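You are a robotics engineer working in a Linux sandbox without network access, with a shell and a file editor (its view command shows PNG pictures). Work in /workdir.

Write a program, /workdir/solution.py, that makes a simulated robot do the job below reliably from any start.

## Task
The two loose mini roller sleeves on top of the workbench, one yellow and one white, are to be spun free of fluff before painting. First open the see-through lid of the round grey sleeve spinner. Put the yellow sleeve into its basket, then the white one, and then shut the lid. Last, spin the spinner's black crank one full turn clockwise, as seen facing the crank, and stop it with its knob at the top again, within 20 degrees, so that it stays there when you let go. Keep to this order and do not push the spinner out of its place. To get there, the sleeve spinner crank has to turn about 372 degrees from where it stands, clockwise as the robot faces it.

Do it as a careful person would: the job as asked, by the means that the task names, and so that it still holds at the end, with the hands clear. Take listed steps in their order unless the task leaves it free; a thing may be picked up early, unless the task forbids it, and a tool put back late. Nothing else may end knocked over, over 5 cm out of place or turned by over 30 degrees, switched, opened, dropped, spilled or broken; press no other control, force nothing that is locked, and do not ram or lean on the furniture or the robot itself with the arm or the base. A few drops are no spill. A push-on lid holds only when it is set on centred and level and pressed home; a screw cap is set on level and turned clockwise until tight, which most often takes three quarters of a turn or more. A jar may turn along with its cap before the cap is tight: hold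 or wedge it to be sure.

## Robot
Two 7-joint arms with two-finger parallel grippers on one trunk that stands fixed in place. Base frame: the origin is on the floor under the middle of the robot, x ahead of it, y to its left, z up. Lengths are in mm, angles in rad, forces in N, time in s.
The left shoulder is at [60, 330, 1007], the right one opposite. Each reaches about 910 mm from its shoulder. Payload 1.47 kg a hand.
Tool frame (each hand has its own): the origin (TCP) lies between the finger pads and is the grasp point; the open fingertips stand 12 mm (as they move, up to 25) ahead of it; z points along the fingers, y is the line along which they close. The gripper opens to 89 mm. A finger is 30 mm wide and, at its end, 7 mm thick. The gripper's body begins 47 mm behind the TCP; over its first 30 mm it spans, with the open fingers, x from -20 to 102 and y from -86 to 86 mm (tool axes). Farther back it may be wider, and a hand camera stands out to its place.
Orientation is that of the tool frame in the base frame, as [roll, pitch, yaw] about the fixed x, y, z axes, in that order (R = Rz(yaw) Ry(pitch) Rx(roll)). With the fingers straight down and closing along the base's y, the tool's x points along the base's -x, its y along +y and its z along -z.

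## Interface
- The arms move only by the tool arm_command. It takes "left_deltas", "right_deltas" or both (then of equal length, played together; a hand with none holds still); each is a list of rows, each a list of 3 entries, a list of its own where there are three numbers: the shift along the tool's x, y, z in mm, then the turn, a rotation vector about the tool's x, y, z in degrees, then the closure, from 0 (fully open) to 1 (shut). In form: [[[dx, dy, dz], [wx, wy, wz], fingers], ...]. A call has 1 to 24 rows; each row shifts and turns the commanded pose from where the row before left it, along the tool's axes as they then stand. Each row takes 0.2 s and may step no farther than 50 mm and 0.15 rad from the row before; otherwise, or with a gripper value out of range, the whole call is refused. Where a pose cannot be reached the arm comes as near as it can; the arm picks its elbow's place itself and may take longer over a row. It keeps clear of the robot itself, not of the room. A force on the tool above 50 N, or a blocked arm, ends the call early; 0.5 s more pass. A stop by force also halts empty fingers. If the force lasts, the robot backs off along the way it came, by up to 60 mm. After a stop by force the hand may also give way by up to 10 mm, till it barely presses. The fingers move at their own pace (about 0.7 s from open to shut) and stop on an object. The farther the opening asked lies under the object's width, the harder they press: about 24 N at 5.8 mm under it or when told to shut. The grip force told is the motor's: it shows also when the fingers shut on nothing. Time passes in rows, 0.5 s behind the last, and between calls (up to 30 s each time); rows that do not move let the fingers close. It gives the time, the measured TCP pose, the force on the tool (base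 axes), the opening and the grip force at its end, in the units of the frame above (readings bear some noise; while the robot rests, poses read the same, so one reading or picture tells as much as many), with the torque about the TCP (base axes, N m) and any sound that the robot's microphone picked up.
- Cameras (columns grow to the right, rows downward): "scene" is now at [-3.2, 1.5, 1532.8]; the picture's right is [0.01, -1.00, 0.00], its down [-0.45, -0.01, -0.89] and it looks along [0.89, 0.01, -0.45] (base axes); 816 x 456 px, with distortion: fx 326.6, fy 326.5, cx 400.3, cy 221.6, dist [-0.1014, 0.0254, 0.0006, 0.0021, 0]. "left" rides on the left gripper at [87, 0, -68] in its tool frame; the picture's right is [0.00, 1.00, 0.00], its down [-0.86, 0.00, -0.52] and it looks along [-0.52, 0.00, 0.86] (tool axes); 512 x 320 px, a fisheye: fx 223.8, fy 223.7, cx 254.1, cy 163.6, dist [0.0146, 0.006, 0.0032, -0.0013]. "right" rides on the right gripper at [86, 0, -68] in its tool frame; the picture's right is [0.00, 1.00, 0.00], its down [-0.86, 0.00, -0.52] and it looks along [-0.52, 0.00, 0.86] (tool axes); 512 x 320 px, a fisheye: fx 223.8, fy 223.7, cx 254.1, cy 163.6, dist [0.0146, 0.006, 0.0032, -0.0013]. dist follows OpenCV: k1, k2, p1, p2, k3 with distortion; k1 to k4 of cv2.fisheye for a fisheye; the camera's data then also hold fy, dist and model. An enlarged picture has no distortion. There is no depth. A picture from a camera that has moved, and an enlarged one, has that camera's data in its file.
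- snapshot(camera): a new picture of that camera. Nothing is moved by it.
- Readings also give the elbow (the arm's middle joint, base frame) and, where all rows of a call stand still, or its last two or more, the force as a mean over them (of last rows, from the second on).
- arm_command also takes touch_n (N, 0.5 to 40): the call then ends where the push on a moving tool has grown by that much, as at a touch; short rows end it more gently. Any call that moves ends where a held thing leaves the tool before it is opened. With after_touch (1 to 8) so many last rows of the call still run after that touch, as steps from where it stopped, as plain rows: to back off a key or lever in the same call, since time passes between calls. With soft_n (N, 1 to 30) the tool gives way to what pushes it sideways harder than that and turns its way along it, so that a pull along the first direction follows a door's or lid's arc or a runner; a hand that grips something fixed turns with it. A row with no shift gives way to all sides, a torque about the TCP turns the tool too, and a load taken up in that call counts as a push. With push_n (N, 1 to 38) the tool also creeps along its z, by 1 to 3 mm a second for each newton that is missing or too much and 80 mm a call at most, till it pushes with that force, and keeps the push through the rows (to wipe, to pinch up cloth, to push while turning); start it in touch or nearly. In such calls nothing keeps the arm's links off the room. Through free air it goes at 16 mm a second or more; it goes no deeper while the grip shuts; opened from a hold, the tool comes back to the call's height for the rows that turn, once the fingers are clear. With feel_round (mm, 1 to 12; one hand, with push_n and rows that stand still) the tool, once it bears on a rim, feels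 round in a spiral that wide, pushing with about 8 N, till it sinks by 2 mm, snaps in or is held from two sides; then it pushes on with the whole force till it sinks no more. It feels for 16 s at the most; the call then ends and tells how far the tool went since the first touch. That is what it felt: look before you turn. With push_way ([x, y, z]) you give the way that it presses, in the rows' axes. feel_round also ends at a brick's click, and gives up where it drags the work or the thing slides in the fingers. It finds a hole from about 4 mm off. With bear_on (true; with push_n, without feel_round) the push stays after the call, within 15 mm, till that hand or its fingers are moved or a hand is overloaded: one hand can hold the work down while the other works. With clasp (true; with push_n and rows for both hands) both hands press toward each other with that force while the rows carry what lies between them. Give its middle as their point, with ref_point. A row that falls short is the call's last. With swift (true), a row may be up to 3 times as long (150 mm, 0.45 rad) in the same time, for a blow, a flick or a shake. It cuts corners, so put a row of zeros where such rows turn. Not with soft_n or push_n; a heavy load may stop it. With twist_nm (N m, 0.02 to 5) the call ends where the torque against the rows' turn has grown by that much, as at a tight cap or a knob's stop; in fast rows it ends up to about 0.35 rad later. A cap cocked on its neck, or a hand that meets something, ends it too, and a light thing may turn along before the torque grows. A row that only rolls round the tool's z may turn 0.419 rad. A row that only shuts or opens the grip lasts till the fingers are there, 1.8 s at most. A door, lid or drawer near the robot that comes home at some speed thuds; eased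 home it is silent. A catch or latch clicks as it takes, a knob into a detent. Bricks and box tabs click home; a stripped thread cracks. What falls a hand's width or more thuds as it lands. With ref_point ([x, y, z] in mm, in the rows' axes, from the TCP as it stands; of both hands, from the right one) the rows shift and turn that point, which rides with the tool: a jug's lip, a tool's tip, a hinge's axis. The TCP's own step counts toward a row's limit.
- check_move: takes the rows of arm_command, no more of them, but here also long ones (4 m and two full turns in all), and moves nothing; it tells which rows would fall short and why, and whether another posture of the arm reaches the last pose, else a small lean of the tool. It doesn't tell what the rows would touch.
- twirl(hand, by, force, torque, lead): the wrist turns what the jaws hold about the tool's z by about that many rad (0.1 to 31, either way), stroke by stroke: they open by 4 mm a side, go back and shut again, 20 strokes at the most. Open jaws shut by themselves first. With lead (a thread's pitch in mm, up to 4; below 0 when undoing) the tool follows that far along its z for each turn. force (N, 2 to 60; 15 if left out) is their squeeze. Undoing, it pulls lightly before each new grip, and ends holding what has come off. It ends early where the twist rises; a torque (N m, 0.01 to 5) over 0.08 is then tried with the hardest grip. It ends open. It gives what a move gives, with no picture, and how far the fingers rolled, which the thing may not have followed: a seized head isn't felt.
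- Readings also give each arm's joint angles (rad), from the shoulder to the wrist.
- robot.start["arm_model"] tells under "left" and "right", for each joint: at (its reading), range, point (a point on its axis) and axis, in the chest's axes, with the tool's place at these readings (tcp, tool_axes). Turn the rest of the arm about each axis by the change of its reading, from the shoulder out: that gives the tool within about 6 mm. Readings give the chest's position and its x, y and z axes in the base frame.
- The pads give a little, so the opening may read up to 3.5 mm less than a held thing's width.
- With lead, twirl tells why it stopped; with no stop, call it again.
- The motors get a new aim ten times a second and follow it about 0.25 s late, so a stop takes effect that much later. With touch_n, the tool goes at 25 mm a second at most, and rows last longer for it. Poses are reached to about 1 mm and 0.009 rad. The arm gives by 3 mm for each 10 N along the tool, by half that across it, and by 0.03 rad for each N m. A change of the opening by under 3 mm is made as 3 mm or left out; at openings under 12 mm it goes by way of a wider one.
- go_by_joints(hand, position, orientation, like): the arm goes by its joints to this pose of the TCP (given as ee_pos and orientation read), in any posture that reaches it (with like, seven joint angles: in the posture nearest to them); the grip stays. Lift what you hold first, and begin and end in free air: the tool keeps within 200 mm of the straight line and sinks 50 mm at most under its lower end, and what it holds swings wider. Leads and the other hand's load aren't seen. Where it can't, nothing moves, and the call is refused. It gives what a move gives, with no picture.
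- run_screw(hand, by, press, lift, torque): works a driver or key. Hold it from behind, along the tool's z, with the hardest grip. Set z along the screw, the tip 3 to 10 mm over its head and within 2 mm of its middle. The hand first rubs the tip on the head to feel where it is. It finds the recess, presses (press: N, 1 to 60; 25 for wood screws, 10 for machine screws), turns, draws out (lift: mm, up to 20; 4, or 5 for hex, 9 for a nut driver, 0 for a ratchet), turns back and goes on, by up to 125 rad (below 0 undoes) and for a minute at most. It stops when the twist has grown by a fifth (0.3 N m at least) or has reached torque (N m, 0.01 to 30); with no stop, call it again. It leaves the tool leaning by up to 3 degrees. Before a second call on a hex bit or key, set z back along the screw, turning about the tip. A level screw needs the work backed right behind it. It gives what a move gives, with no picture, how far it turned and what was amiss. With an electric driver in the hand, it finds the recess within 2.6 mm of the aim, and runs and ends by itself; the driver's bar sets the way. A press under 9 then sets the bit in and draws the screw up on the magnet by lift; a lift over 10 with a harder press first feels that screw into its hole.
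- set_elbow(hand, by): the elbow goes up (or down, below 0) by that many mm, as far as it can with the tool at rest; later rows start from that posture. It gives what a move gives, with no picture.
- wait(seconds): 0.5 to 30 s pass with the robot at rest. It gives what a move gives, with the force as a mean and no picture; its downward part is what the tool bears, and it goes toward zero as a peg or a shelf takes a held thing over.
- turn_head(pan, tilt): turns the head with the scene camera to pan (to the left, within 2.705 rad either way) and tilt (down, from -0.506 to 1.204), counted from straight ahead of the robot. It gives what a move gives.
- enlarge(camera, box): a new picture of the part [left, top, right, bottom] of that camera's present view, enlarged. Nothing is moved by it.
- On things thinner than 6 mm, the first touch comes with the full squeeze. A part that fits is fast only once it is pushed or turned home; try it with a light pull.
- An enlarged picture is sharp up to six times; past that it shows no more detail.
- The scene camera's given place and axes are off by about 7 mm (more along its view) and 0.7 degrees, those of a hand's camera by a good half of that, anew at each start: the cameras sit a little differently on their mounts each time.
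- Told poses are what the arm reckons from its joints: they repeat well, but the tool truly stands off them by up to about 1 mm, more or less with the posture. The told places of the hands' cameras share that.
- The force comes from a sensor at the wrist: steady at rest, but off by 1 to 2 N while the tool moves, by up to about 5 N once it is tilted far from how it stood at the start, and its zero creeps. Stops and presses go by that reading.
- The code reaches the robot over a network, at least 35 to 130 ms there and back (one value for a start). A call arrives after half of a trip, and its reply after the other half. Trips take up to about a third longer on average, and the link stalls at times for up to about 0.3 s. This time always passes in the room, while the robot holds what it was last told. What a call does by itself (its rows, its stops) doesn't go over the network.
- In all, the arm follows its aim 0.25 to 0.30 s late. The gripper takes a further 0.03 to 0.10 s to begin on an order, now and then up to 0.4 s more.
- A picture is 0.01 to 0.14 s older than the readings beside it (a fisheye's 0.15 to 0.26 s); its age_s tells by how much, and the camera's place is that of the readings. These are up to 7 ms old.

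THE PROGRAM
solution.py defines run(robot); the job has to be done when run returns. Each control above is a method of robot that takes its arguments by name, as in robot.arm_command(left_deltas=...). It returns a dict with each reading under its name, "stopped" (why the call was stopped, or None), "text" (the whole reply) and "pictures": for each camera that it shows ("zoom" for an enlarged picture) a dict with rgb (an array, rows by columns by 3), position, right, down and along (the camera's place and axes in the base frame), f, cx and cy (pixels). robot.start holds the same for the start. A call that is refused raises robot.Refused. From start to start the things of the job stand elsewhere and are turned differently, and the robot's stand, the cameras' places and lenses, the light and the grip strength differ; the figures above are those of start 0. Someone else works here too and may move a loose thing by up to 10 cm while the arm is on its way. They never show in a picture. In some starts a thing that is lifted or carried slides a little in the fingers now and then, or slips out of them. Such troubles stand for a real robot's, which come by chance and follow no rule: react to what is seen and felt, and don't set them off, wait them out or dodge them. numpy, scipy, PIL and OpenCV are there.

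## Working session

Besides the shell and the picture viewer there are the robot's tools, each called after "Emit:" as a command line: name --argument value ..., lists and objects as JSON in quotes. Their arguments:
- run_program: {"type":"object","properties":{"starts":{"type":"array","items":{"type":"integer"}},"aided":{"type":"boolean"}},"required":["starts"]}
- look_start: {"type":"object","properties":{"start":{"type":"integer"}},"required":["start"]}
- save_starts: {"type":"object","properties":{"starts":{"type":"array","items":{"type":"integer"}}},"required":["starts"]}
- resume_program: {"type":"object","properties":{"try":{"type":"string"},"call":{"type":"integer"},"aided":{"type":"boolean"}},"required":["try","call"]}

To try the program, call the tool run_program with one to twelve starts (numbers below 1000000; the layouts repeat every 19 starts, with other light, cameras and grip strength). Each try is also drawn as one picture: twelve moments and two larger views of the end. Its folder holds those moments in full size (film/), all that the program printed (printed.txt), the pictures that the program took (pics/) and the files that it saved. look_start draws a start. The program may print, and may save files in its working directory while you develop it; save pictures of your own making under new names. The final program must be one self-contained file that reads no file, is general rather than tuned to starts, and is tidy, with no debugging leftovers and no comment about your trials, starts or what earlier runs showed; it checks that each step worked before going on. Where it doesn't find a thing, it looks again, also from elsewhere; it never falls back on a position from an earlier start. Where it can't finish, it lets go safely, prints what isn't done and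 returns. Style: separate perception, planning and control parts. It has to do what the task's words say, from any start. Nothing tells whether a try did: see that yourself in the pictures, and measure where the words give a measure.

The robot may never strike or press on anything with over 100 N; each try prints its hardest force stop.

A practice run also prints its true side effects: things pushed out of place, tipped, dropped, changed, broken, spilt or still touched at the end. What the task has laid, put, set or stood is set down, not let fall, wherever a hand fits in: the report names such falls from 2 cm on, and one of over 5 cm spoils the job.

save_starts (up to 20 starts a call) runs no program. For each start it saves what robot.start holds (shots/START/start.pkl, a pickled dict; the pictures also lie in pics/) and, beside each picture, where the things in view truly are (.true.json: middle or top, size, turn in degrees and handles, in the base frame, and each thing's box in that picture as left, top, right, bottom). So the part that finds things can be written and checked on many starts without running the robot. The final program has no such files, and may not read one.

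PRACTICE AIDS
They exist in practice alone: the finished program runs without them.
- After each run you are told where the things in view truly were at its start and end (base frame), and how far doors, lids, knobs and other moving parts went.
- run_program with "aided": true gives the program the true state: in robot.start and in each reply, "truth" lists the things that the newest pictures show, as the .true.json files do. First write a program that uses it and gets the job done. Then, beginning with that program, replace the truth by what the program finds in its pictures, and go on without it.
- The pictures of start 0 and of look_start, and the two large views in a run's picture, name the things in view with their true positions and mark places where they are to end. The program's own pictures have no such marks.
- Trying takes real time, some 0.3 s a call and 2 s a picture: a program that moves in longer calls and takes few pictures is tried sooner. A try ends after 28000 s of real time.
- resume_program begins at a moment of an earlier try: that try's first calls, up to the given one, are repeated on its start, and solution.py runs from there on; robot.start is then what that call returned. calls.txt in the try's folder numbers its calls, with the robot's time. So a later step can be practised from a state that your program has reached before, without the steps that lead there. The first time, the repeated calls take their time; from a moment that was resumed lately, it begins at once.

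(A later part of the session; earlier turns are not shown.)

Emit:
run_program --starts '[13,14,1,3,7,10]' --aided true

```text
start 13: the program ran to its end; ended at 343 s after 236 calls; force stops 0; side effects: none; picture: runs/013_start13/film.png
truly, at the start (base frame, mm): sleeve spinner lid middle [354.0, -551.0, 1112.0], turned to -0.0 degrees (shut 0.0, open 100.0); new mini sleeve middle [657.0, -402.0, 930.0], turned 135.0 degrees; sleeve spinner basket top [346.0, -559.0, 977.0], turned 63.0 degrees; new mini sleeve middle [385.0, -281.0, 930.0], turned -93.0 degrees; sleeve spinner crank middle [254.0, -427.0, 993.0], turned to 168.0 degrees (shut 0.0, open 360.0); sleeve spinner basket middle [346.0, -559.0, 1014.0], turned to 1008.0 degrees (shut 0.0, open 360.0); sleeve spinner middle [350.0, -555.0, 994.0], turned 135.0 degrees
truly, at the end (base frame, mm): sleeve spinner lid middle [354.0, -551.0, 1112.0], turned to -0.0 degrees (shut 0.0, open 100.0); new mini sleeve middle [371.0, -550.0, 1027.0], turned 166.0 degrees; new mini sleeve middle [323.0, -572.0, 1027.0], turned -73.0 degrees; sleeve spinner crank middle [249.0, -432.0, 993.0], turned to 538.6 degrees (shut 0.0, open 360.0); sleeve spinner basket middle [346.0, -559.0, 1014.0], turned to 3231.4 degrees (shut 0.0, open 360.0); sleeve spinner middle [350.0, -555.0, 994.0], turned 135.0 degrees
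truly, parts that move: sleeve spinner lid turns from 0 (shut) to 100 (open) degrees: -0 at the start, -0 to 95.8 on the way, -0 at the end; sleeve spinner crank turns from 0 (shut) to 360 (open) degrees: 168 at the start, 167.9 to 538.6 on the way, 538.6 at the end; sleeve spinner basket turns from 0 (shut) to 360 (open) degrees: 1008 at the start, 1007.8 to 1008 on the way, 1007.8 at the end; sleeve spinner basket turns from 0 (shut) to 360 (open) degrees: 1008 at the start, 1007.5 to 3231.4 on the way, 3231.4 at the end; heat gun switch slides from 0 (shut) to 14 (open) mm: 0 at the start, 0 to 0 on the way, 0 at the end; batten frame left screw turns from 0 (shut) to 1440 (open) degrees: -0 at the start, -0 to -0 on the way, -0 at the end; batten frame left screw shank slides from 0 (shut) to 12 (open) mm: 0 at the start, 0 to 0 on the way, 0 at the end; batten frame right screw turns from 0 (shut) to 1440 (open) degrees: -0 at the start, -0 to -0 on the way, -0 at the end
sl[357, -583, 1027]t0 crank372.5 sp[350, -555, 994]y135.0
221 t=None cpu=32 check_move can_follow<stroke<turn_crank every row is in reach
222 t=319.3 cpu=32 arm_command follow<stroke<turn_crank l p=[239.8, -392.2, 909.8] F=[0.4, 0.0, -0.4] w=69.6 q=[ 0.62  0.99  1.01  1.78  0.43 -0.49 -1.19]
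223 t=320.5 cpu=32 arm_command follow<grip<stroke<turn_crank l p=[239.5, -392.1, 909.8] F=[-0.3, 0.2, -0.5] w=47.6 q=[ 0.62  0.99  1.01  1.78  0.43 -0.49 -1.18]
224 t=326.6 cpu=32 arm_command follow<stroke<turn_crank l p=[254.3, -382.9, 1008.4] F=[0.0, -0.3, -0.3] w=29.2 q=[ 0.73  0.61  0.58  1.81 -0.43 -0.27 -2.05]
225 t=328.3 cpu=32 arm_command follow<stroke<turn_crank l p=[245.9, -391.0, 1014.4] F=[0.0, 0.0, -0.5] w=35.6 q=[ 0.79  0.6   0.51  1.77 -0.53 -0.25 -2.16]
226 t=331.0 cpu=32 arm_command follow<stroke<turn_crank l p=[232.4, -403.5, 1018.6] F=[0.0, -0.4, -0.3] w=41.6 q=[ 0.88  0.61  0.42  1.71 -0.66 -0.24 -2.31]
227 t=332.0 cpu=32 wait rest<stroke<turn_crank
228 t=333.5 cpu=32 arm_command follow<grip<stroke<turn_crank l p=[232.2, -403.5, 1018.4] F=[0.1, 0.1, -0.1] w=64.4 q=[ 0.88  0.61  0.42  1.71 -0.66 -0.24 -2.31]
229 t=335.0 cpu=32 arm_command follow<back_off<stroke<turn_crank l p=[228.0, -327.0, 1055.5] F=[0.0, -0.4, -0.1] w=64.4 q=[ 0.58  0.37  0.64  2.   -0.8  -0.28 -2.18]
230 t=None cpu=32 snapshot view<track_from_hand<spinner_as_planned<stroke<turn_crank lid-0.0 sl[371, -550, 1027]t0 sl[323, -572, 1027]t0 crank538.6 sp[350, -555, 994]y135.0
231 t=337.1 cpu=32 go_by_joints go_to_posture<travel<move<park<overlook<turn_crank l p=[584.7, 6.4, 1177.9] F=[0.5, -0.1, -0.2] w=64.4 q=[ 0.34 -0.06  0.28  1.9  -0.71  0.54 -2.23] dq=0.05
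232 t=339.6 cpu=32 go_by_joints go_to_posture<travel<move<park<overlook<turn_crank l p=[454.1, 473.2, 1299.0] F=[0.0, 0.0, -0.1] w=64.4 q=[ 0.19 -0.48 -0.17  1.79 -0.64  1.37 -2.26] dq=0.00
233 t=341.5 cpu=32 go_by_joints go_to_posture<travel<move<park<overlook<turn_crank l p=[60.0, 595.9, 1229.7] F=[0.1, -0.2, 0.1] w=64.4 q=[-0.01 -0.92 -0.57  1.69 -0.55  2.2  -2.31] dq=0.00
234 t=342.6 cpu=32 wait track_from_head<overlook<turn_crank
235 t=None cpu=32 snapshot view<track_from_head<overlook<turn_crank lid-0.0 sl[371, -550, 1027]t0 sl[323, -572, 1027]t0 crank538.6 sp[350, -555, 994]y135.0
236 t=None cpu=32 enlarge view<track_from_head<overlook<turn_crank lid-0.0 sl[371, -550, 1027]t0 sl[323, -572, 1027]t0 crank538.6 sp[350, -555, 994]y135.0
Done: both sleeves are in the spinner, its lid is shut and its crank has gone round once.

start 14: the program ran to its end; ended at 296 s after 207 calls; force stops 1, the hardest at 106 N; side effects: none; picture: runs/013_start14/film.png
truly, at the start (base frame, mm): sleeve spinner lid middle [640.0, -139.0, 1112.0], turned to -0.0 degrees (shut 0.0, open 100.0); new mini sleeve middle [593.0, 187.0, 930.0], turned 23.0 degrees; new mini sleeve middle [879.0, 266.0, 930.0], turned 21.0 degrees; sleeve spinner crank middle [481.0, -122.0, 993.0], turned to 168.0 degrees (shut 0.0, open 360.0); sleeve spinner basket middle [640.0, -150.0, 1014.0], turned to 1008.0 degrees (shut 0.0, open 360.0)
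truly, at the end (base frame, mm): sleeve spinner lid middle [643.0, -140.0, 1112.0], turned to -0.0 degrees (shut 0.0, open 100.0); new mini sleeve middle [669.0, -150.0, 1027.0], turned -10.0 degrees; new mini sleeve middle [619.0, -154.0, 1027.0], turned -32.0 degrees; sleeve spinner crank middle [484.0, -121.0, 993.0], turned to 167.9 degrees (shut 0.0, open 360.0); sleeve spinner basket middle [643.0, -151.0, 1014.0], turned to 1007.6 degrees (shut 0.0, open 360.0); sleeve spinner middle [643.0, -146.0, 994.0], turned 179.0 degrees; filler spreader middle [940.0, 100.0, 888.0], turned 95.0 degrees
truly, parts that move: sleeve spinner lid turns from 0 (shut) to 100 (open) degrees: -0 at the start, -0 to 96.6 on the way, -0 at the end; sleeve spinner crank turns from 0 (shut) to 360 (open) degrees: 168 at the start, 167.9 to 168 on the way, 167.9 at the end; sleeve spinner basket turns from 0 (shut) to 360 (open) degrees: 1008 at the start, 1007.5 to 1008 on the way, 1007.6 at the end; sleeve spinner basket turns from 0 (shut) to 360 (open) degrees: 1008 at the start, 1007.5 to 1008 on the way, 1007.5 at the end; batten frame left screw turns from 0 (shut) to 1440 (open) degrees: -0 at the start, -0 to -0 on the way, -0 at the end; batten frame left screw shank slides from 0 (shut) to 12 (open) mm: 0 at the start, 0 to 0 on the way, 0 at the end; batten frame right screw turns from 0 (shut) to 1440 (open) degrees: -0 at the start, -0 to -0 on the way, -0 at the end; batten frame right screw shank slides from 0 (shut) to 12 (open) mm: 0 at the start, 0 to 0 on the way, 0 at the end
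.2 q=[-0.61 -0.33  0.33  1.5  -2.53 -0.58  2.8 ] dq=1.85
196 t=270.7 cpu=23 arm_command follow<go_to_start<gts<carry_lid<swing_lid r p=[547.0, -313.0, 1399.5] F=[1.1, -0.2, 1.6] w=47.2 q=[-0.61 -0.33  0.34  1.5  -2.53 -0.58  2.8 ]
197 t=None cpu=23 snapshot view<track_from_hand<spinner_as_planned<carry_lid<swing_lid lid96.6 sl[666, -148, 1027]t0 sl[617, -154, 1027]t0 crank168.0
198 t=None cpu=23 check_move can_follow<carry_lid<swing_lid every row is in reach
199 t=274.9 cpu=23 arm_command follow<carry_lid<swing_lid r p=[622.1, -312.2, 1389.1] F=[1.1, -0.3, 1.7] w=47.2 q=[-1.32 -0.16  1.08  1.27 -2.61 -0.55  2.9 ]
200 t=276.2 cpu=23 arm_command follow<grip<carry_lid<swing_lid r p=[622.0, -312.3, 1389.1] F=[1.1, -0.6, 1.7] w=20.4 q=[-1.32 -0.16  1.08  1.27 -2.61 -0.55  2.9 ]
201 t=281.8 cpu=23 arm_command follow<carry_lid<swing_lid r p=[620.9, -65.0, 1286.4] F=[1.2, -0.4, 2.2] w=20.4 q=[-1.52 -0.94  1.21  1.3  -2.48 -0.55  2.53]
202 t=286.4 cpu=23 arm_command follow<carry_lid<swing_lid r p=[622.0, -4.2, 1114.5] F=[0.9, -0.4, 2.6] w=20.4 q=[-1.44 -1.42  1.3   1.53 -2.51 -0.38  2.33]
203 t=288.2 cpu=23 arm_command follow<carry_lid<swing_lid r p=[621.4, -4.5, 1110.5] F=[1.0, -0.8, 3.6] w=20.4 q=[-1.43 -1.44  1.3   1.54 -2.51 -0.38  2.31] STOPPED stopped in row 6 (right hand): the force on the tool changed by as much as was asked; the commanded pose now lies on the row's line, as far along as the tool got
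204 t=289.1 cpu=23 arm_command follow<carry_lid<swing_lid r p=[621.9, -2.8, 1114.4] F=[1.1, -0.6, 2.4] w=20.4 q=[-1.44 -1.42  1.29  1.52 -2.5  -0.4   2.31]
205 t=290.3 cpu=23 arm_command follow<grip<carry_lid<swing_lid r p=[621.6, -3.5, 1114.6] F=[0.9, -0.5, 2.5] w=46.3 q=[-1.44 -1.42  1.29  1.52 -2.5  -0.4   2.31]
206 t=291.6 cpu=23 arm_command follow<back_off<carry_lid<swing_lid r p=[547.6, 6.9, 1114.7] F=[1.1, -0.5, 2.3] w=46.3 q=[-1.23 -1.49  1.22  1.7  -2.48 -0.46  2.29]
207 t=296.2 cpu=27 go_by_joints go_to_posture<travel<move<park<overlook<swing_lid r p=[585.5, -22.9, 1107.4] F=[0.2, 0.3, 2.5] w=46.3 q=[-1.33 -1.46  1.24  1.68 -2.43 -0.42  2.28] dq=0.48 STOPPED stopped (right hand): the force on the tool passed its limit at 106 N (the readings are from after the stop); the commanded pose is now the measured one
Not done: shutting the lid, turning the crank. Reason: the right arm was stopped on its way: stopped (right hand): the force on the tool passed its limit at 106 N (the readings are from after the stop); the commanded pose is now the measured one.

start 1: the program ran to its end; ended at 304 s after 211 calls; force stops 0; side effects: none; picture: runs/013_start1/film.png
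truly, at the start (base frame, mm): sleeve spinner lid middle [640.0, -139.0, 1112.0], turned to -0.0 degrees (shut 0.0, open 100.0); new mini sleeve middle [779.0, 144.0, 930.0], turned -166.0 degrees; new mini sleeve middle [478.0, 107.0, 930.0], turned -115.0 degrees; sleeve spinner crank middle [481.0, -122.0, 993.0], turned to 168.0 degrees (shut 0.0, open 360.0); sleeve spinner basket middle [640.0, -150.0, 1014.0], turned to 1008.0 degrees (shut 0.0, open 360.0)
truly, at the end (base frame, mm): sleeve spinner lid middle [640.0, -139.0, 1112.0], turned to -0.0 degrees (shut 0.0, open 100.0); new mini sleeve middle [666.0, -144.0, 1027.0], turned -133.0 degrees; new mini sleeve middle [633.0, -175.0, 1027.0], turned -114.0 degrees; sleeve spinner crank middle [481.0, -128.0, 993.0], turned to 537.7 degrees (shut 0.0, open 360.0)
truly, parts that move: sleeve spinner lid turns from 0 (shut) to 100 (open) degrees: -0 at the start, -0 to 97.1 on the way, -0 at the end; sleeve spinner crank turns from 0 (shut) to 360 (open) degrees: 168 at the start, 167.9 to 537.7 on the way, 537.7 at the end; sleeve spinner basket turns from 0 (shut) to 360 (open) degrees: 1008 at the start, 1007.8 to 3226.4 on the way, 3226.4 at the end; sleeve spinner basket turns from 0 (shut) to 360 (open) degrees: 1008 at the start, 1007.5 to 2116.1 on the way, 2116.1 at the end; heat gun switch slides from 0 (shut) to 14 (open) mm: 0 at the start, 0 to 0 on the way, 0 at the end; cordless driver direction switch slides from 0 (shut) to 14 (open) mm: 0 at the start, 0 to 0 on the way, 0 at the end; batten frame left screw turns from 0 (shut) to 1440 (open) degrees: -0 at the start, -0 to -0 on the way, -0 at the end; batten frame left screw shank slides from 0 (shut) to 12 (open) mm: 0 at the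 start, 0 to 0 on the way, 0 at the end
gts<stroke<turn_crank l p=[374.3, -119.0, 946.4] F=[-0.1, -0.4, 0.1] w=56.3 q=[ 0.89  0.11  0.34  2.28 -1.65  0.9   2.27]
196 t=None cpu=19 snapshot view<track_from_hand<spinner_as_planned<stroke<turn_crank lid-0.0 sl[666, -158, 1027]t0 sl[621, -168, 1027]t0 crank352.7 sp[640, -145, 994]y-180.0
197 t=None cpu=19 check_move can_follow<stroke<turn_crank every row is in reach
198 t=281.6 cpu=19 arm_command follow<stroke<turn_crank l p=[448.3, -136.4, 910.2] F=[-0.3, -0.4, 0.4] w=56.3 q=[ 0.86  0.31  0.22  2.11 -1.81  0.82  2.32]
199 t=282.7 cpu=19 arm_command follow<grip<stroke<turn_crank l p=[448.2, -135.4, 910.3] F=[-0.3, -0.5, 0.3] w=34.6 q=[ 0.86  0.31  0.22  2.11 -1.81  0.82  2.32]
200 t=289.4 cpu=19 arm_command follow<stroke<turn_crank l p=[446.1, -82.6, 989.7] F=[-0.4, -0.2, -0.8] w=41.6 q=[ 0.81  0.01  0.19  2.27 -1.71  0.7   0.51]
201 t=291.9 cpu=19 arm_command follow<stroke<turn_crank l p=[445.8, -109.9, 1012.3] F=[-0.6, -0.4, 0.8] w=33.3 q=[ 0.82  0.05  0.21  2.17 -1.62  0.73 -0.24]
202 t=294.2 cpu=19 arm_command follow<stroke<turn_crank l p=[446.5, -128.3, 1015.3] F=[-0.4, -0.1, 0.3] w=30.4 q=[ 0.83  0.09  0.23  2.11 -1.58  0.75 -0.59]
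203 t=295.3 cpu=19 wait rest<stroke<turn_crank
204 t=296.4 cpu=19 arm_command follow<grip<stroke<turn_crank l p=[446.4, -127.9, 1015.0] F=[-0.4, -0.1, 0.2] w=51.2 q=[ 0.83  0.09  0.23  2.11 -1.58  0.75 -0.59]
205 t=297.8 cpu=19 arm_command follow<back_off<stroke<turn_crank l p=[371.9, -111.8, 1051.4] F=[-0.5, -0.4, 0.0] w=51.2 q=[ 0.9  -0.11  0.3   2.25 -1.4   0.84 -0.68]
206 t=None cpu=19 snapshot view<track_from_hand<spinner_as_planned<stroke<turn_crank lid-0.0 sl[666, -144, 1027]t0 sl[633, -175, 1027]t0 crank537.7 sp[640, -145, 994]y180.0
207 t=300.3 cpu=19 go_by_joints go_to_posture<travel<move<park<overlook<turn_crank l p=[452.1, 431.8, 1260.2] F=[0.1, -0.3, 0.3] w=51.2 q=[ 0.42 -0.51 -0.13  1.97 -0.97  1.5  -1.5 ] dq=0.01
208 t=302.8 cpu=19 go_by_joints go_to_posture<travel<move<park<overlook<turn_crank l p=[60.7, 597.3, 1229.7] F=[0.1, 0.0, 0.3] w=51.2 q=[-0.04 -0.9  -0.57  1.7  -0.55  2.18 -2.33] dq=0.01
209 t=303.8 cpu=19 wait track_from_head<overlook<turn_crank
210 t=None cpu=19 snapshot view<track_from_head<overlook<turn_crank lid-0.0 sl[666, -144, 1027]t0 sl[633, -175, 1027]t0 crank537.7
211 t=None cpu=19 enlarge view<track_from_head<overlook<turn_crank lid-0.0 sl[666, -144, 1027]t0 sl[633, -175, 1027]t0 crank537.7
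Done: both sleeves are in the spinner, its lid is shut and its crank has gone round once.

start 3: the program ran to its end; ended at 319 s after 216 calls; force stops 0; side effects: none; picture: runs/013_start3/film.png
truly, at the start (base frame, mm): sleeve spinner lid middle [640.0, -139.0, 1112.0], turned to -0.0 degrees (shut 0.0, open 100.0); new mini sleeve middle [454.0, -21.0, 930.0], turned 21.0 degrees; new mini sleeve middle [787.0, 264.0, 930.0], turned 173.0 degrees; sleeve spinner crank middle [481.0, -122.0, 993.0], turned to 168.0 degrees (shut 0.0, open 360.0); sleeve spinner basket middle [640.0, -150.0, 1014.0], turned to 1008.0 degrees (shut 0.0, open 360.0)
truly, at the end (base frame, mm): sleeve spinner lid middle [640.0, -139.0, 1112.0], turned to -0.0 degrees (shut 0.0, open 100.0); new mini sleeve middle [666.0, -140.0, 1027.0], turned 85.0 degrees; new mini sleeve middle [626.0, -162.0, 1027.0], turned -166.0 degrees; sleeve spinner crank middle [481.0, -129.0, 993.0], turned to 538.3 degrees (shut 0.0, open 360.0)
truly, parts that move: sleeve spinner lid turns from 0 (shut) to 100 (open) degrees: -0 at the start, -0 to 96.2 on the way, -0 at the end; sleeve spinner crank turns from 0 (shut) to 360 (open) degrees: 168 at the start, 167.9 to 538.3 on the way, 538.3 at the end; sleeve spinner basket turns from 0 (shut) to 360 (open) degrees: 1008 at the start, 1007.5 to 3230 on the way, 3230 at the end; sleeve spinner basket turns from 0 (shut) to 360 (open) degrees: 1008 at the start, 1007.5 to 1008 on the way, 1007.5 at the end; batten frame left screw turns from 0 (shut) to 1440 (open) degrees: -0 at the start, -0 to -0 on the way, -0 at the end; batten frame right screw turns from 0 (shut) to 1440 (open) degrees: -0 at the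 start, -0 to -0 on the way, -0 at the end; batten frame right screw shank slides from 0 (shut) to 12 (open) mm: 0 at the start, 0 to 0 on the way, 0 at the end; cordless driver direction switch slides from 0 (shut) to 14 (open) mm: 0 at the start, 0 to 0 on the way, 0 at the end
ts<stroke<turn_crank l p=[374.6, -116.4, 947.8] F=[-0.7, -0.4, 0.4] w=56.8 q=[ 1.05  0.09  0.16  2.29 -1.63  0.88  2.26]
201 t=None cpu=18 snapshot view<track_from_hand<spinner_as_planned<stroke<turn_crank lid-0.0 sl[667, -145, 1027]t0 sl[624, -159, 1027]t0 crank356.5 sp[640, -145, 994]y-180.0
202 t=None cpu=18 check_move can_follow<stroke<turn_crank every row is in reach
203 t=299.0 cpu=18 arm_command follow<stroke<turn_crank l p=[449.4, -131.3, 910.9] F=[-0.8, -0.4, 0.6] w=56.8 q=[ 0.97  0.3   0.1   2.12 -1.81  0.79  2.34]
204 t=300.2 cpu=18 arm_command follow<grip<stroke<turn_crank l p=[449.3, -131.2, 910.8] F=[-0.9, -0.3, 0.5] w=34.0 q=[ 0.97  0.3   0.1   2.12 -1.81  0.79  2.34]
205 t=306.4 cpu=18 arm_command follow<stroke<turn_crank l p=[446.8, -95.6, 1004.4] F=[-0.8, -0.5, 0.5] w=38.0 q=[ 0.92  0.02  0.09  2.22 -1.64  0.71  0.11]
206 t=307.8 cpu=18 arm_command follow<stroke<turn_crank l p=[447.2, -110.9, 1011.7] F=[-0.8, -0.4, 0.6] w=34.7 q=[ 0.93  0.05  0.1   2.17 -1.6   0.72 -0.25]
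207 t=310.2 cpu=18 arm_command follow<stroke<turn_crank l p=[445.9, -126.9, 1015.7] F=[-0.7, -0.4, 0.5] w=29.2 q=[ 0.94  0.09  0.12  2.12 -1.58  0.75 -0.59]
208 t=311.3 cpu=18 wait rest<stroke<turn_crank
209 t=312.5 cpu=18 arm_command follow<grip<stroke<turn_crank l p=[446.1, -126.8, 1015.7] F=[-0.8, -0.4, 0.5] w=51.3 q=[ 0.94  0.09  0.12  2.12 -1.58  0.75 -0.59]
210 t=314.1 cpu=18 arm_command follow<back_off<stroke<turn_crank l p=[370.9, -111.3, 1053.2] F=[-0.7, -0.4, 0.5] w=51.3 q=[ 1.   -0.11  0.21  2.25 -1.41  0.86 -0.67]
211 t=None cpu=18 snapshot view<track_from_hand<spinner_as_planned<stroke<turn_crank lid-0.0 sl[666, -140, 1027]t0 sl[626, -162, 1027]t0 crank538.3 sp[640, -145, 994]y180.0
212 t=316.0 cpu=18 go_by_joints go_to_posture<travel<move<park<overlook<turn_crank l p=[452.3, 437.3, 1253.9] F=[0.0, -0.2, -0.3] w=51.3 q=[ 0.5  -0.51 -0.2   1.97 -0.98  1.53 -1.5 ] dq=0.03
213 t=317.8 cpu=18 go_by_joints go_to_posture<travel<move<park<overlook<turn_crank l p=[58.2, 597.1, 1229.3] F=[0.0, 0.0, 0.1] w=51.3 q=[-0.04 -0.91 -0.57  1.7  -0.55  2.19 -2.33] dq=0.01
214 t=318.9 cpu=18 wait track_from_head<overlook<turn_crank
215 t=None cpu=18 snapshot view<track_from_head<overlook<turn_crank lid-0.0 sl[666, -140, 1027]t0 sl[626, -162, 1027]t0 crank538.3
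216 t=None cpu=18 enlarge view<track_from_head<overlook<turn_crank lid-0.0 sl[666, -140, 1027]t0 sl[626, -162, 1027]t0 crank538.3
Done: both sleeves are in the spinner, its lid is shut and its crank has gone round once.

start 7: the program ran to its end; ended at 330 s after 215 calls; force stops 0; side effects: none; picture: runs/013_start7/film.png
truly, at the start (base frame, mm): sleeve spinner lid middle [640.0, -139.0, 1112.0], turned to -0.0 degrees (shut 0.0, open 100.0); new mini sleeve middle [540.0, 304.0, 930.0], turned -127.0 degrees; new mini sleeve middle [593.0, 246.0, 930.0], turned 6.0 degrees; sleeve spinner crank middle [481.0, -122.0, 993.0], turned to 168.0 degrees (shut 0.0, open 360.0); sleeve spinner basket middle [640.0, -150.0, 1014.0], turned to 1008.0 degrees (shut 0.0, open 360.0)
truly, at the end (base frame, mm): sleeve spinner lid middle [640.0, -139.0, 1112.0], turned to -0.0 degrees (shut 0.0, open 100.0); new mini sleeve middle [665.0, -141.0, 1027.0], turned -101.0 degrees; new mini sleeve middle [614.0, -156.0, 1027.0], turned 37.0 degrees; sleeve spinner crank middle [481.0, -129.0, 993.0], turned to 538.6 degrees (shut 0.0, open 360.0)
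truly, parts that move: sleeve spinner lid turns from 0 (shut) to 100 (open) degrees: -0 at the start, -0 to 96.5 on the way, -0 at the end; sleeve spinner crank turns from 0 (shut) to 360 (open) degrees: 168 at the start, 167.8 to 539.2 on the way, 538.6 at the end; sleeve spinner basket turns from 0 (shut) to 360 (open) degrees: 1008 at the start, 1007 to 3235.3 on the way, 3231.8 at the end; sleeve spinner basket turns from 0 (shut) to 360 (open) degrees: 1008 at the start, 1007 to 1008 on the way, 1007 at the end; batten frame left screw turns from 0 (shut) to 1440 (open) degrees: -0 at the start, -0 to -0 on the way, -0 at the end; batten frame left screw shank slides from 0 (shut) to 12 (open) mm: 0 at the start, 0 to 0 on the way, 0 at the end; batten frame right screw turns from 0 (shut) to 1440 (open) degrees: -0 at the start, -0 to -0 on the way, -0 at the end; batten frame right screw shank slides from 0 (shut) to 12 (open) mm: 0 at the start, 0 to 0 on the way, 0 at the end
start<gts<stroke<turn_crank l p=[374.1, -119.1, 947.6] F=[-1.1, 2.1, 0.7] w=56.4 q=[ 0.88  0.1   0.34  2.28 -1.65  0.89  2.26]
200 t=None cpu=19 snapshot view<track_from_hand<spinner_as_planned<stroke<turn_crank lid-0.0 sl[666, -153, 1027]t0 sl[614, -144, 1027]t0 crank354.2 sp[640, -145, 994]y-180.0
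201 t=None cpu=19 check_move can_follow<stroke<turn_crank every row is in reach
202 t=306.5 cpu=19 arm_command follow<stroke<turn_crank l p=[448.0, -133.7, 910.1] F=[-1.0, 2.1, 0.7] w=56.4 q=[ 0.73  0.32  0.37  2.12 -1.83  0.86  2.31]
203 t=307.8 cpu=19 arm_command follow<grip<stroke<turn_crank l p=[448.0, -133.7, 910.2] F=[-1.0, 2.1, 0.8] w=34.4 q=[ 0.73  0.32  0.37  2.12 -1.83  0.86  2.31]
204 t=314.1 cpu=19 arm_command follow<stroke<turn_crank l p=[446.6, -94.5, 1004.1] F=[-1.0, 1.9, 0.8] w=38.0 q=[ 0.68  0.02  0.33  2.23 -1.66  0.71  0.13]
205 t=315.6 cpu=19 arm_command follow<stroke<turn_crank l p=[445.9, -111.4, 1013.0] F=[0.1, -1.6, 1.6] w=34.0 q=[ 0.69  0.05  0.35  2.17 -1.62  0.73 -0.23]
206 t=319.4 cpu=19 arm_command follow<stroke<turn_crank l p=[447.0, -125.3, 1014.6] F=[-1.1, 1.7, 1.5] w=27.9 q=[ 0.7   0.09  0.36  2.12 -1.59  0.76 -0.59]
207 t=320.5 cpu=20 wait rest<stroke<turn_crank
208 t=321.8 cpu=20 arm_command follow<grip<stroke<turn_crank l p=[447.3, -125.2, 1014.6] F=[-1.2, 1.7, 0.7] w=50.7 q=[ 0.7   0.09  0.36  2.12 -1.59  0.77 -0.59]
209 t=323.4 cpu=20 arm_command follow<back_off<stroke<turn_crank l p=[372.2, -109.3, 1051.7] F=[-1.0, 1.5, 0.5] w=50.7 q=[ 0.76 -0.13  0.43  2.25 -1.39  0.83 -0.68]
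210 t=None cpu=20 snapshot view<track_from_hand<spinner_as_planned<stroke<turn_crank lid-0.0 sl[665, -141, 1027]t0 sl[614, -156, 1027]t0 crank538.6 sp[640, -145, 994]y180.0
211 t=326.1 cpu=20 go_by_joints go_to_posture<travel<move<park<overlook<turn_crank l p=[447.2, 427.6, 1268.1] F=[0.5, 0.4, -0.5] w=50.7 q=[ 0.32 -0.51 -0.04  1.97 -0.95  1.49 -1.51] dq=0.04
212 t=328.7 cpu=20 go_by_joints go_to_posture<travel<move<park<overlook<turn_crank l p=[59.7, 596.6, 1230.1] F=[-0.1, 0.2, -0.1] w=50.7 q=[-0.04 -0.9  -0.57  1.69 -0.55  2.19 -2.33] dq=0.01
213 t=329.8 cpu=20 wait track_from_head<overlook<turn_crank
214 t=None cpu=20 snapshot view<track_from_head<overlook<turn_crank lid-0.0 sl[665, -141, 1027]t0 sl[614, -156, 1027]t0 crank538.6
215 t=None cpu=20 enlarge view<track_from_head<overlook<turn_crank lid-0.0 sl[665, -141, 1027]t0 sl[614, -156, 1027]t0 crank538.6
Done: both sleeves are in the spinner, its lid is shut and its crank has gone round once.

start 10: the program ran to its end; ended at 334 s after 223 calls; force stops 0; side effects: none; picture: runs/013_start10/film.png
truly, at the start (base frame, mm): sleeve spinner lid middle [690.0, -139.0, 1112.0], turned to -0.0 degrees (shut 0.0, open 100.0); new mini sleeve middle [643.0, 148.0, 930.0], turned 54.0 degrees; new mini sleeve middle [572.0, 179.0, 930.0], turned 60.0 degrees; sleeve spinner crank middle [531.0, -122.0, 993.0], turned to 168.0 degrees (shut 0.0, open 360.0)
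truly, at the end (base frame, mm): sleeve spinner lid middle [690.0, -139.0, 1112.0], turned to -0.0 degrees (shut 0.0, open 100.0); new mini sleeve middle [680.0, -120.0, 1027.0], turned 156.0 degrees; new mini sleeve middle [694.0, -171.0, 1027.0], turned 116.0 degrees; sleeve spinner crank middle [531.0, -133.0, 993.0], turned to 544.1 degrees (shut 0.0, open 360.0)
truly, parts that move: sleeve spinner lid turns from 0 (shut) to 100 (open) degrees: -0 at the start, -0 to 96.5 on the way, -0 at the end; sleeve spinner crank turns from 0 (shut) to 360 (open) degrees: 168 at the start, 167.9 to 544.3 on the way, 544.1 at the end; batten frame left screw turns from 0 (shut) to 1440 (open) degrees: -0 at the start, -0 to -0 on the way, -0 at the end; batten frame left screw shank slides from 0 (shut) to 12 (open) mm: 0 at the start, 0 to 0 on the way, 0 at the end; sleeve spinner basket turns from 0 (shut) to 360 (open) degrees: 1008 at the start, 1007.4 to 3266 on the way, 3264.9 at the end; sleeve spinner basket turns from 0 (shut) to 360 (open) degrees: 1008 at the start, 1007.4 to 1008 on the way, 1007.4 at the end
start<gts<stroke<turn_crank l p=[423.0, -135.1, 947.8] F=[-0.1, -0.3, 0.5] w=49.9 q=[ 0.77  0.31  0.47  2.04 -1.54  1.11  2.21]
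208 t=None cpu=17 snapshot view<track_from_hand<spinner_as_planned<stroke<turn_crank lid-0.0 sl[708, -124, 1027]t0 sl[675, -166, 1027]t0 crank355.2 sp[690, -145, 994]y-180.0
209 t=None cpu=17 check_move can_follow<stroke<turn_crank every row is in reach
210 t=313.2 cpu=17 arm_command follow<stroke<turn_crank l p=[498.5, -134.5, 909.9] F=[-0.4, 0.0, 1.0] w=49.9 q=[ 0.72  0.47  0.38  1.92 -1.69  1.02  2.23]
211 t=314.4 cpu=17 arm_command follow<grip<stroke<turn_crank l p=[498.5, -134.5, 909.9] F=[-0.5, 0.0, 0.9] w=28.1 q=[ 0.72  0.47  0.38  1.92 -1.69  1.02  2.23]
212 t=320.8 cpu=17 arm_command follow<stroke<turn_crank l p=[497.9, -97.1, 1003.7] F=[-0.3, 0.0, 0.9] w=40.3 q=[ 0.65  0.2   0.37  2.02 -1.54  0.92  0.08]
213 t=322.0 cpu=17 arm_command follow<stroke<turn_crank l p=[496.8, -112.7, 1012.2] F=[0.3, -0.1, 0.6] w=37.7 q=[ 0.67  0.23  0.39  1.97 -1.51  0.95 -0.29]
214 t=324.4 cpu=17 arm_command follow<stroke<turn_crank l p=[497.0, -129.9, 1014.6] F=[0.6, -1.3, 1.1] w=35.1 q=[ 0.69  0.27  0.4   1.91 -1.51  0.99 -0.61]
215 t=325.5 cpu=17 wait rest<stroke<turn_crank
216 t=326.7 cpu=17 arm_command follow<grip<stroke<turn_crank l p=[497.0, -129.3, 1014.4] F=[0.0, 0.2, 0.9] w=57.2 q=[ 0.69  0.27  0.4   1.91 -1.51  0.98 -0.61]
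217 t=328.1 cpu=17 arm_command follow<back_off<stroke<turn_crank l p=[420.2, -128.7, 1051.5] F=[-0.1, -0.2, 0.8] w=57.2 q=[ 0.75  0.12  0.47  2.   -1.37  1.09 -0.65]
218 t=None cpu=17 snapshot view<track_from_hand<spinner_as_planned<stroke<turn_crank lid-0.0 sl[680, -120, 1027]t0 sl[694, -171, 1027]t0 crank544.1 sp[690, -145, 994]y180.0
219 t=329.9 cpu=17 go_by_joints go_to_posture<travel<move<park<overlook<turn_crank l p=[450.8, 428.1, 1272.6] F=[0.0, -0.5, 0.0] w=57.2 q=[ 0.29 -0.4  -0.01  1.85 -0.94  1.61 -1.51] dq=0.06
220 t=332.4 cpu=17 go_by_joints go_to_posture<travel<move<park<overlook<turn_crank l p=[60.6, 596.9, 1229.7] F=[-0.5, 0.0, 0.3] w=57.2 q=[-0.04 -0.9  -0.57  1.69 -0.54  2.19 -2.33] dq=0.01
221 t=333.5 cpu=17 wait track_from_head<overlook<turn_crank
222 t=None cpu=17 snapshot view<track_from_head<overlook<turn_crank lid-0.0 sl[680, -120, 1027]t0 sl[694, -171, 1027]t0 crank544.1
223 t=None cpu=17 enlarge view<track_from_head<overlook<turn_crank lid-0.0 sl[680, -120, 1027]t0 sl[694, -171, 1027]t0 crank544.1
Done: both sleeves are in the spinner, its lid is shut and its crank has gone round once.
```

```bash
cd /workdir && sed -n '/^18[0-9] /,$p' runs/013_start14/printed.txt | cut -c1-250 | head -24; echo; grep -h -E "dq=(0\.[2-9]|[1-9])|REFUSED" runs/01[23]*/printed.txt | cut -c1-230; grep -h -c go_by_joints runs/01[23]*/printed.txt | paste -sd+ | bc
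```

```text
180 t=245.4 cpu=21 arm_command follow<set_down<put_in r p=[617.6, -153.5, 1071.2] F=[0.3, 0.2, 0.1] w=20.9 q=[ 1.31  0.66 -1.46  1.47  0.72  1.42 -0.41] STOPPED stopped in row 17 (right hand): the force on the tool changed by as much as was asked; th
181 t=246.7 cpu=21 arm_command follow<grip<set_down<put_in r p=[617.6, -153.5, 1071.2] F=[0.2, 0.0, -0.4] w=47.2 q=[ 1.31  0.66 -1.46  1.47  0.72  1.42 -0.41]
182 t=249.1 cpu=21 arm_command follow<set_down<put_in r p=[597.9, -160.1, 1189.1] F=[0.4, 0.0, -0.4] w=47.2 q=[ 1.14  0.58 -1.44  1.09  0.67  1.74 -0.32]
183 t=None cpu=21 snapshot view<hand_view<set_down<put_in lid96.6 sl[666, -148, 1027]t0 sl[617, -154, 1027]t0 crank168.0 sp[640, -145, 994]y180.0
184 t=None cpu=21 enlarge view<hand_view<set_down<put_in lid96.6 sl[666, -148, 1027]t0 sl[617, -154, 1027]t0 crank168.0 sp[640, -145, 994]y180.0
185 t=252.4 cpu=23 go_by_joints go_to_posture<travel<move<park<overlook<put_in r p=[353.1, -117.7, 1284.4] F=[-0.3, -0.3, -0.8] w=47.2 q=[ 1.17 -0.02 -1.11  1.42  0.97  2.24 -0.41] dq=0.06
186 t=254.7 cpu=23 go_by_joints go_to_posture<travel<move<park<overlook<put_in r p=[324.0, -433.0, 1229.0] F=[0.8, 0.1, -1.3] w=47.2 q=[ 0.32 -0.36 -0.8   1.58  0.31  2.14 -1.53] dq=0.01
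187 t=257.6 cpu=23 go_by_joints go_to_posture<travel<move<park<overlook<put_in r p=[60.6, -596.6, 1229.1] F=[0.1, 0.2, -0.1] w=47.2 q=[-0.53 -0.69 -0.49  1.73 -0.34  2.02 -2.65] dq=0.02
188 t=258.8 cpu=23 wait track_from_head<overlook<put_in
189 t=None cpu=23 snapshot view<track_from_head<overlook<put_in lid96.6 sl[666, -148, 1027]t0 sl[617, -154, 1027]t0 crank168.0
190 t=None cpu=23 enlarge view<track_from_head<overlook<put_in lid96.6 sl[666, -148, 1027]t0 sl[617, -154, 1027]t0 crank168.0
191 t=260.2 cpu=23 wait track_from_head<overlook<swing_lid
192 t=None cpu=23 snapshot view<track_from_head<overlook<swing_lid lid96.6 sl[666, -148, 1027]t0 sl[617, -154, 1027]t0 crank168.0
193 t=None cpu=23 enlarge view<track_from_head<overlook<swing_lid lid96.6 sl[666, -148, 1027]t0 sl[617, -154, 1027]t0 crank168.0
PLAN right 0.45 [8. 8.] [ 0.79 -0.67 -0.53  2.03 -1.16  0.4   0.95] [ 0.95  0.18 -0.19  1.97 -1.95  1.01  0.7 ]
194 t=264.7 cpu=23 go_by_joints go_to_posture<travel<move<go_to_start<gts<carry_lid r p=[435.4, -494.3, 1395.3] F=[0.6, -0.1, 1.4] w=47.2 q=[ 0.24 -0.65 -0.32  1.74 -0.45  1.13 -1.04] dq=0.01
195 t=269.9 cpu=23 go_by_joints go_to_posture<travel<move<go_to_start<gts<carry_lid r p=[547.0, -313.0, 1399.4] F=[1.3, -0.1, 1.7] w=47.2 q=[-0.61 -0.33  0.33  1.5  -2.53 -0.58  2.8 ] dq=1.85
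196 t=270.7 cpu=23 arm_command follow<go_to_start<gts<carry_lid<swing_lid r p=[547.0, -313.0, 1399.5] F=[1.1, -0.2, 1.6] w=47.2 q=[-0.61 -0.33  0.34  1.5  -2.53 -0.58  2.8 ]
197 t=None cpu=23 snapshot view<track_from_hand<spinner_as_planned<carry_lid<swing_lid lid96.6 sl[666, -148, 1027]t0 sl[617, -154, 1027]t0 crank168.0
198 t=None cpu=23 check_move can_follow<carry_lid<swing_lid every row is in reach
199 t=274.9 cpu=23 arm_command follow<carry_lid<swing_lid r p=[622.1, -312.2, 1389.1] F=[1.1, -0.3, 1.7] w=47.2 q=[-1.32 -0.16  1.08  1.27 -2.61 -0.55  2.9 ]
200 t=276.2 cpu=23 arm_command follow<grip<carry_lid<swing_lid r p=[622.0, -312.3, 1389.1] F=[1.1, -0.6, 1.7] w=20.4 q=[-1.32 -0.16  1.08  1.27 -2.61 -0.55  2.9 ]
201 t=281.8 cpu=23 arm_command follow<carry_lid<swing_lid r p=[620.9, -65.0, 1286.4] F=[1.2, -0.4, 2.2] w=20.4 q=[-1.52 -0.94  1.21  1.3  -2.48 -0.55  2.53]
202 t=286.4 cpu=23 arm_command follow<carry_lid<swing_lid r p=[622.0, -4.2, 1114.5] F=[0.9, -0.4, 2.6] w=20.4 q=[-1.44 -1.42  1.3   1.53 -2.51 -0.38  2.33]

159 t=215.5 cpu=14 go_by_joints go_to_posture<travel<move<park<overlook<swing_lid r p=[499.2, 64.4, 1183.5] F=[-0.8, -0.7, 0.8] w=46.1 q=[ 1.43 -0.01 -0.36  1.99 -1.66  1.15  0.22] dq=0.23
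26 t=34.0 cpu=1 go_by_joints go_to_posture<travel<move<go_to_start<gts<survey r p=[285.8, -374.2, 1217.3] F=[-2.3, -0.9, -1.1] w=88.8 q=[ 0.59 -1.08  0.17  2.46 -0.92  1.74  0.96] dq=0.52
31 t=41.4 cpu=1 go_by_joints go_to_posture<travel<move<go_to_start<gts<survey r p=[225.2, -509.4, 1258.7] F=[-1.8, -1.0, -0.8] w=88.8 q=[-1.49 -0.72  0.04  1.88 -2.58 -1.35  2.78] dq=2.64
53 t=66.0 cpu=2 go_by_joints go_to_posture<travel<move<go_to_start<gts<carry_lid l p=[406.3, 513.0, 1114.7] F=[0.5, 0.8, 2.8] w=88.9 q=[ 0.19 -1.16 -0.98  2.74  1.01  0.52 -0.36] dq=0.31
150 go_by_joints go_to_posture<travel<move<go_to_start<gts<carry_lid REFUSED it found no way there; nothing moved
193 t=275.1 cpu=14 go_by_joints go_to_posture<travel<move<go_to_start<gts<stroke l p=[406.8, 193.6, 947.4] F=[0.7, 1.0, 1.2] w=46.4 q=[ 0.63 -0.02  0.31  2.4  -1.    1.48  2.44] dq=0.21
85 t=116.2 cpu=9 go_by_joints go_to_posture<travel<move<go_to_start<gts<set_down r p=[683.4, -150.1, 1228.8] F=[0.4, 0.5, -0.2] w=20.9 q=[ 1.03  0.03 -0.78  1.69  0.17  0.54 -0.19] dq=0.25
49 go_by_joints go_to_posture<travel<move<go_to_start<gts<carry_lid REFUSED it found no way there; nothing moved
52 t=62.8 cpu=3 go_by_joints go_to_posture<travel<move<go_to_start<gts<carry_lid r p=[547.4, 6.9, 1114.6] F=[0.4, 4.0, 0.2] w=89.0 q=[ 1.23  0.05 -0.31  2.14 -1.87  1.15  0.68] dq=0.30
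123 t=160.9 cpu=14 go_by_joints go_to_posture<travel<move<go_to_start<gts<set_down r p=[440.8, 62.8, 1347.3] F=[1.2, 0.5, -0.7] w=20.8 q=[0.73 0.09 0.06 1.03 0.03 1.46 0.43] dq=0.22
149 t=196.5 cpu=16 go_by_joints go_to_posture<travel<move<go_to_start<gts<carry_lid r p=[380.3, -666.1, 1425.0] F=[-0.7, 3.0, -0.1] w=47.4 q=[ 0.58 -0.84 -0.57  1.74 -1.22  1.17 -0.1 ] dq=0.50
26 t=30.0 cpu=1 go_by_joints go_to_posture<travel<move<park<go_to_start<gts l p=[211.5, 726.4, 1186.8] F=[-0.5, -0.2, -0.9] w=88.9 q=[-0.47  0.03 -0.24  1.66 -0.93  1.95 -1.12] dq=0.30
51 t=64.4 cpu=2 go_by_joints go_to_posture<travel<move<go_to_start<gts<carry_lid r p=[443.6, -470.2, 1324.8] F=[-0.7, -0.9, -0.2] w=88.9 q=[ 0.32 -0.   -0.02  1.8   1.54 -1.59  2.01] dq=3.30
52 go_by_joints go_to_posture<travel<move<go_to_start<gts<carry_lid REFUSED it found no way there; nothing moved
160 go_by_joints go_to_posture<travel<move<go_to_start<gts<carry_lid REFUSED it found no way there; nothing moved
204 go_by_joints go_to_posture<travel<move<go_to_start<gts<stroke REFUSED it found no way there; nothing moved
88 t=124.9 cpu=15 go_by_joints go_to_posture<travel<move<go_to_start<gts<set_down r p=[457.6, -461.0, 1314.6] F=[-1.8, -0.8, -0.7] w=20.4 q=[-1.58 -0.88  0.7   1.73  0.48  1.34 -0.84] dq=0.32
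181 t=258.1 cpu=30 go_by_joints go_to_posture<travel<move<go_to_start<gts<stroke l p=[514.1, 168.7, 1329.6] F=[-0.2, 0.1, -0.2] w=88.8 q=[ 0.58 -0.35 -0.02  1.69 -0.55  1.14 -0.09] dq=0.41
203 go_by_joints go_to_posture<travel<move<go_to_start<gts<stroke REFUSED it found no way there; nothing moved
49 go_by_joints go_to_posture<travel<move<go_to_start<gts<carry_lid REFUSED it found no way there; nothing moved
52 t=66.0 cpu=3 go_by_joints go_to_posture<travel<move<go_to_start<gts<carry_lid r p=[546.8, 6.5, 1115.2] F=[0.9, -0.2, 2.8] w=88.8 q=[ 1.24  0.05 -0.32  2.14 -1.88  1.16  0.69] dq=0.30
195 t=269.9 cpu=23 go_by_joints go_to_posture<travel<move<go_to_start<gts<carry_lid r p=[547.0, -313.0, 1399.4] F=[1.3, -0.1, 1.7] w=47.2 q=[-0.61 -0.33  0.33  1.5  -2.53 -0.58  2.8 ] dq=1.85
207 t=296.2 cpu=27 go_by_joints go_to_posture<travel<move<park<overlook<swing_lid r p=[585.5, -22.9, 1107.4] F=[0.2, 0.3, 2.5] w=46.3 q=[-1.33 -1.46  1.24  1.68 -2.43 -0.42  2.28] dq=0.48 STOPPED stopped (right hand): the force on
49 go_by_joints go_to_posture<travel<move<go_to_start<gts<carry_lid REFUSED it found no way there; nothing moved
52 t=68.7 cpu=3 go_by_joints go_to_posture<travel<move<go_to_start<gts<carry_lid r p=[548.0, 5.9, 1114.8] F=[0.3, 0.9, 0.4] w=88.8 q=[ 1.21  0.05 -0.29  2.14 -1.88  1.15  0.69] dq=0.31
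198 t=292.4 cpu=18 go_by_joints go_to_posture<travel<move<go_to_start<gts<stroke l p=[375.9, -129.4, 1021.3] F=[-0.8, -0.4, 0.5] w=46.7 q=[ 0.9   0.02  0.36  2.22 -1.58  0.97  1.89] dq=0.20bash: bc: command not found
```

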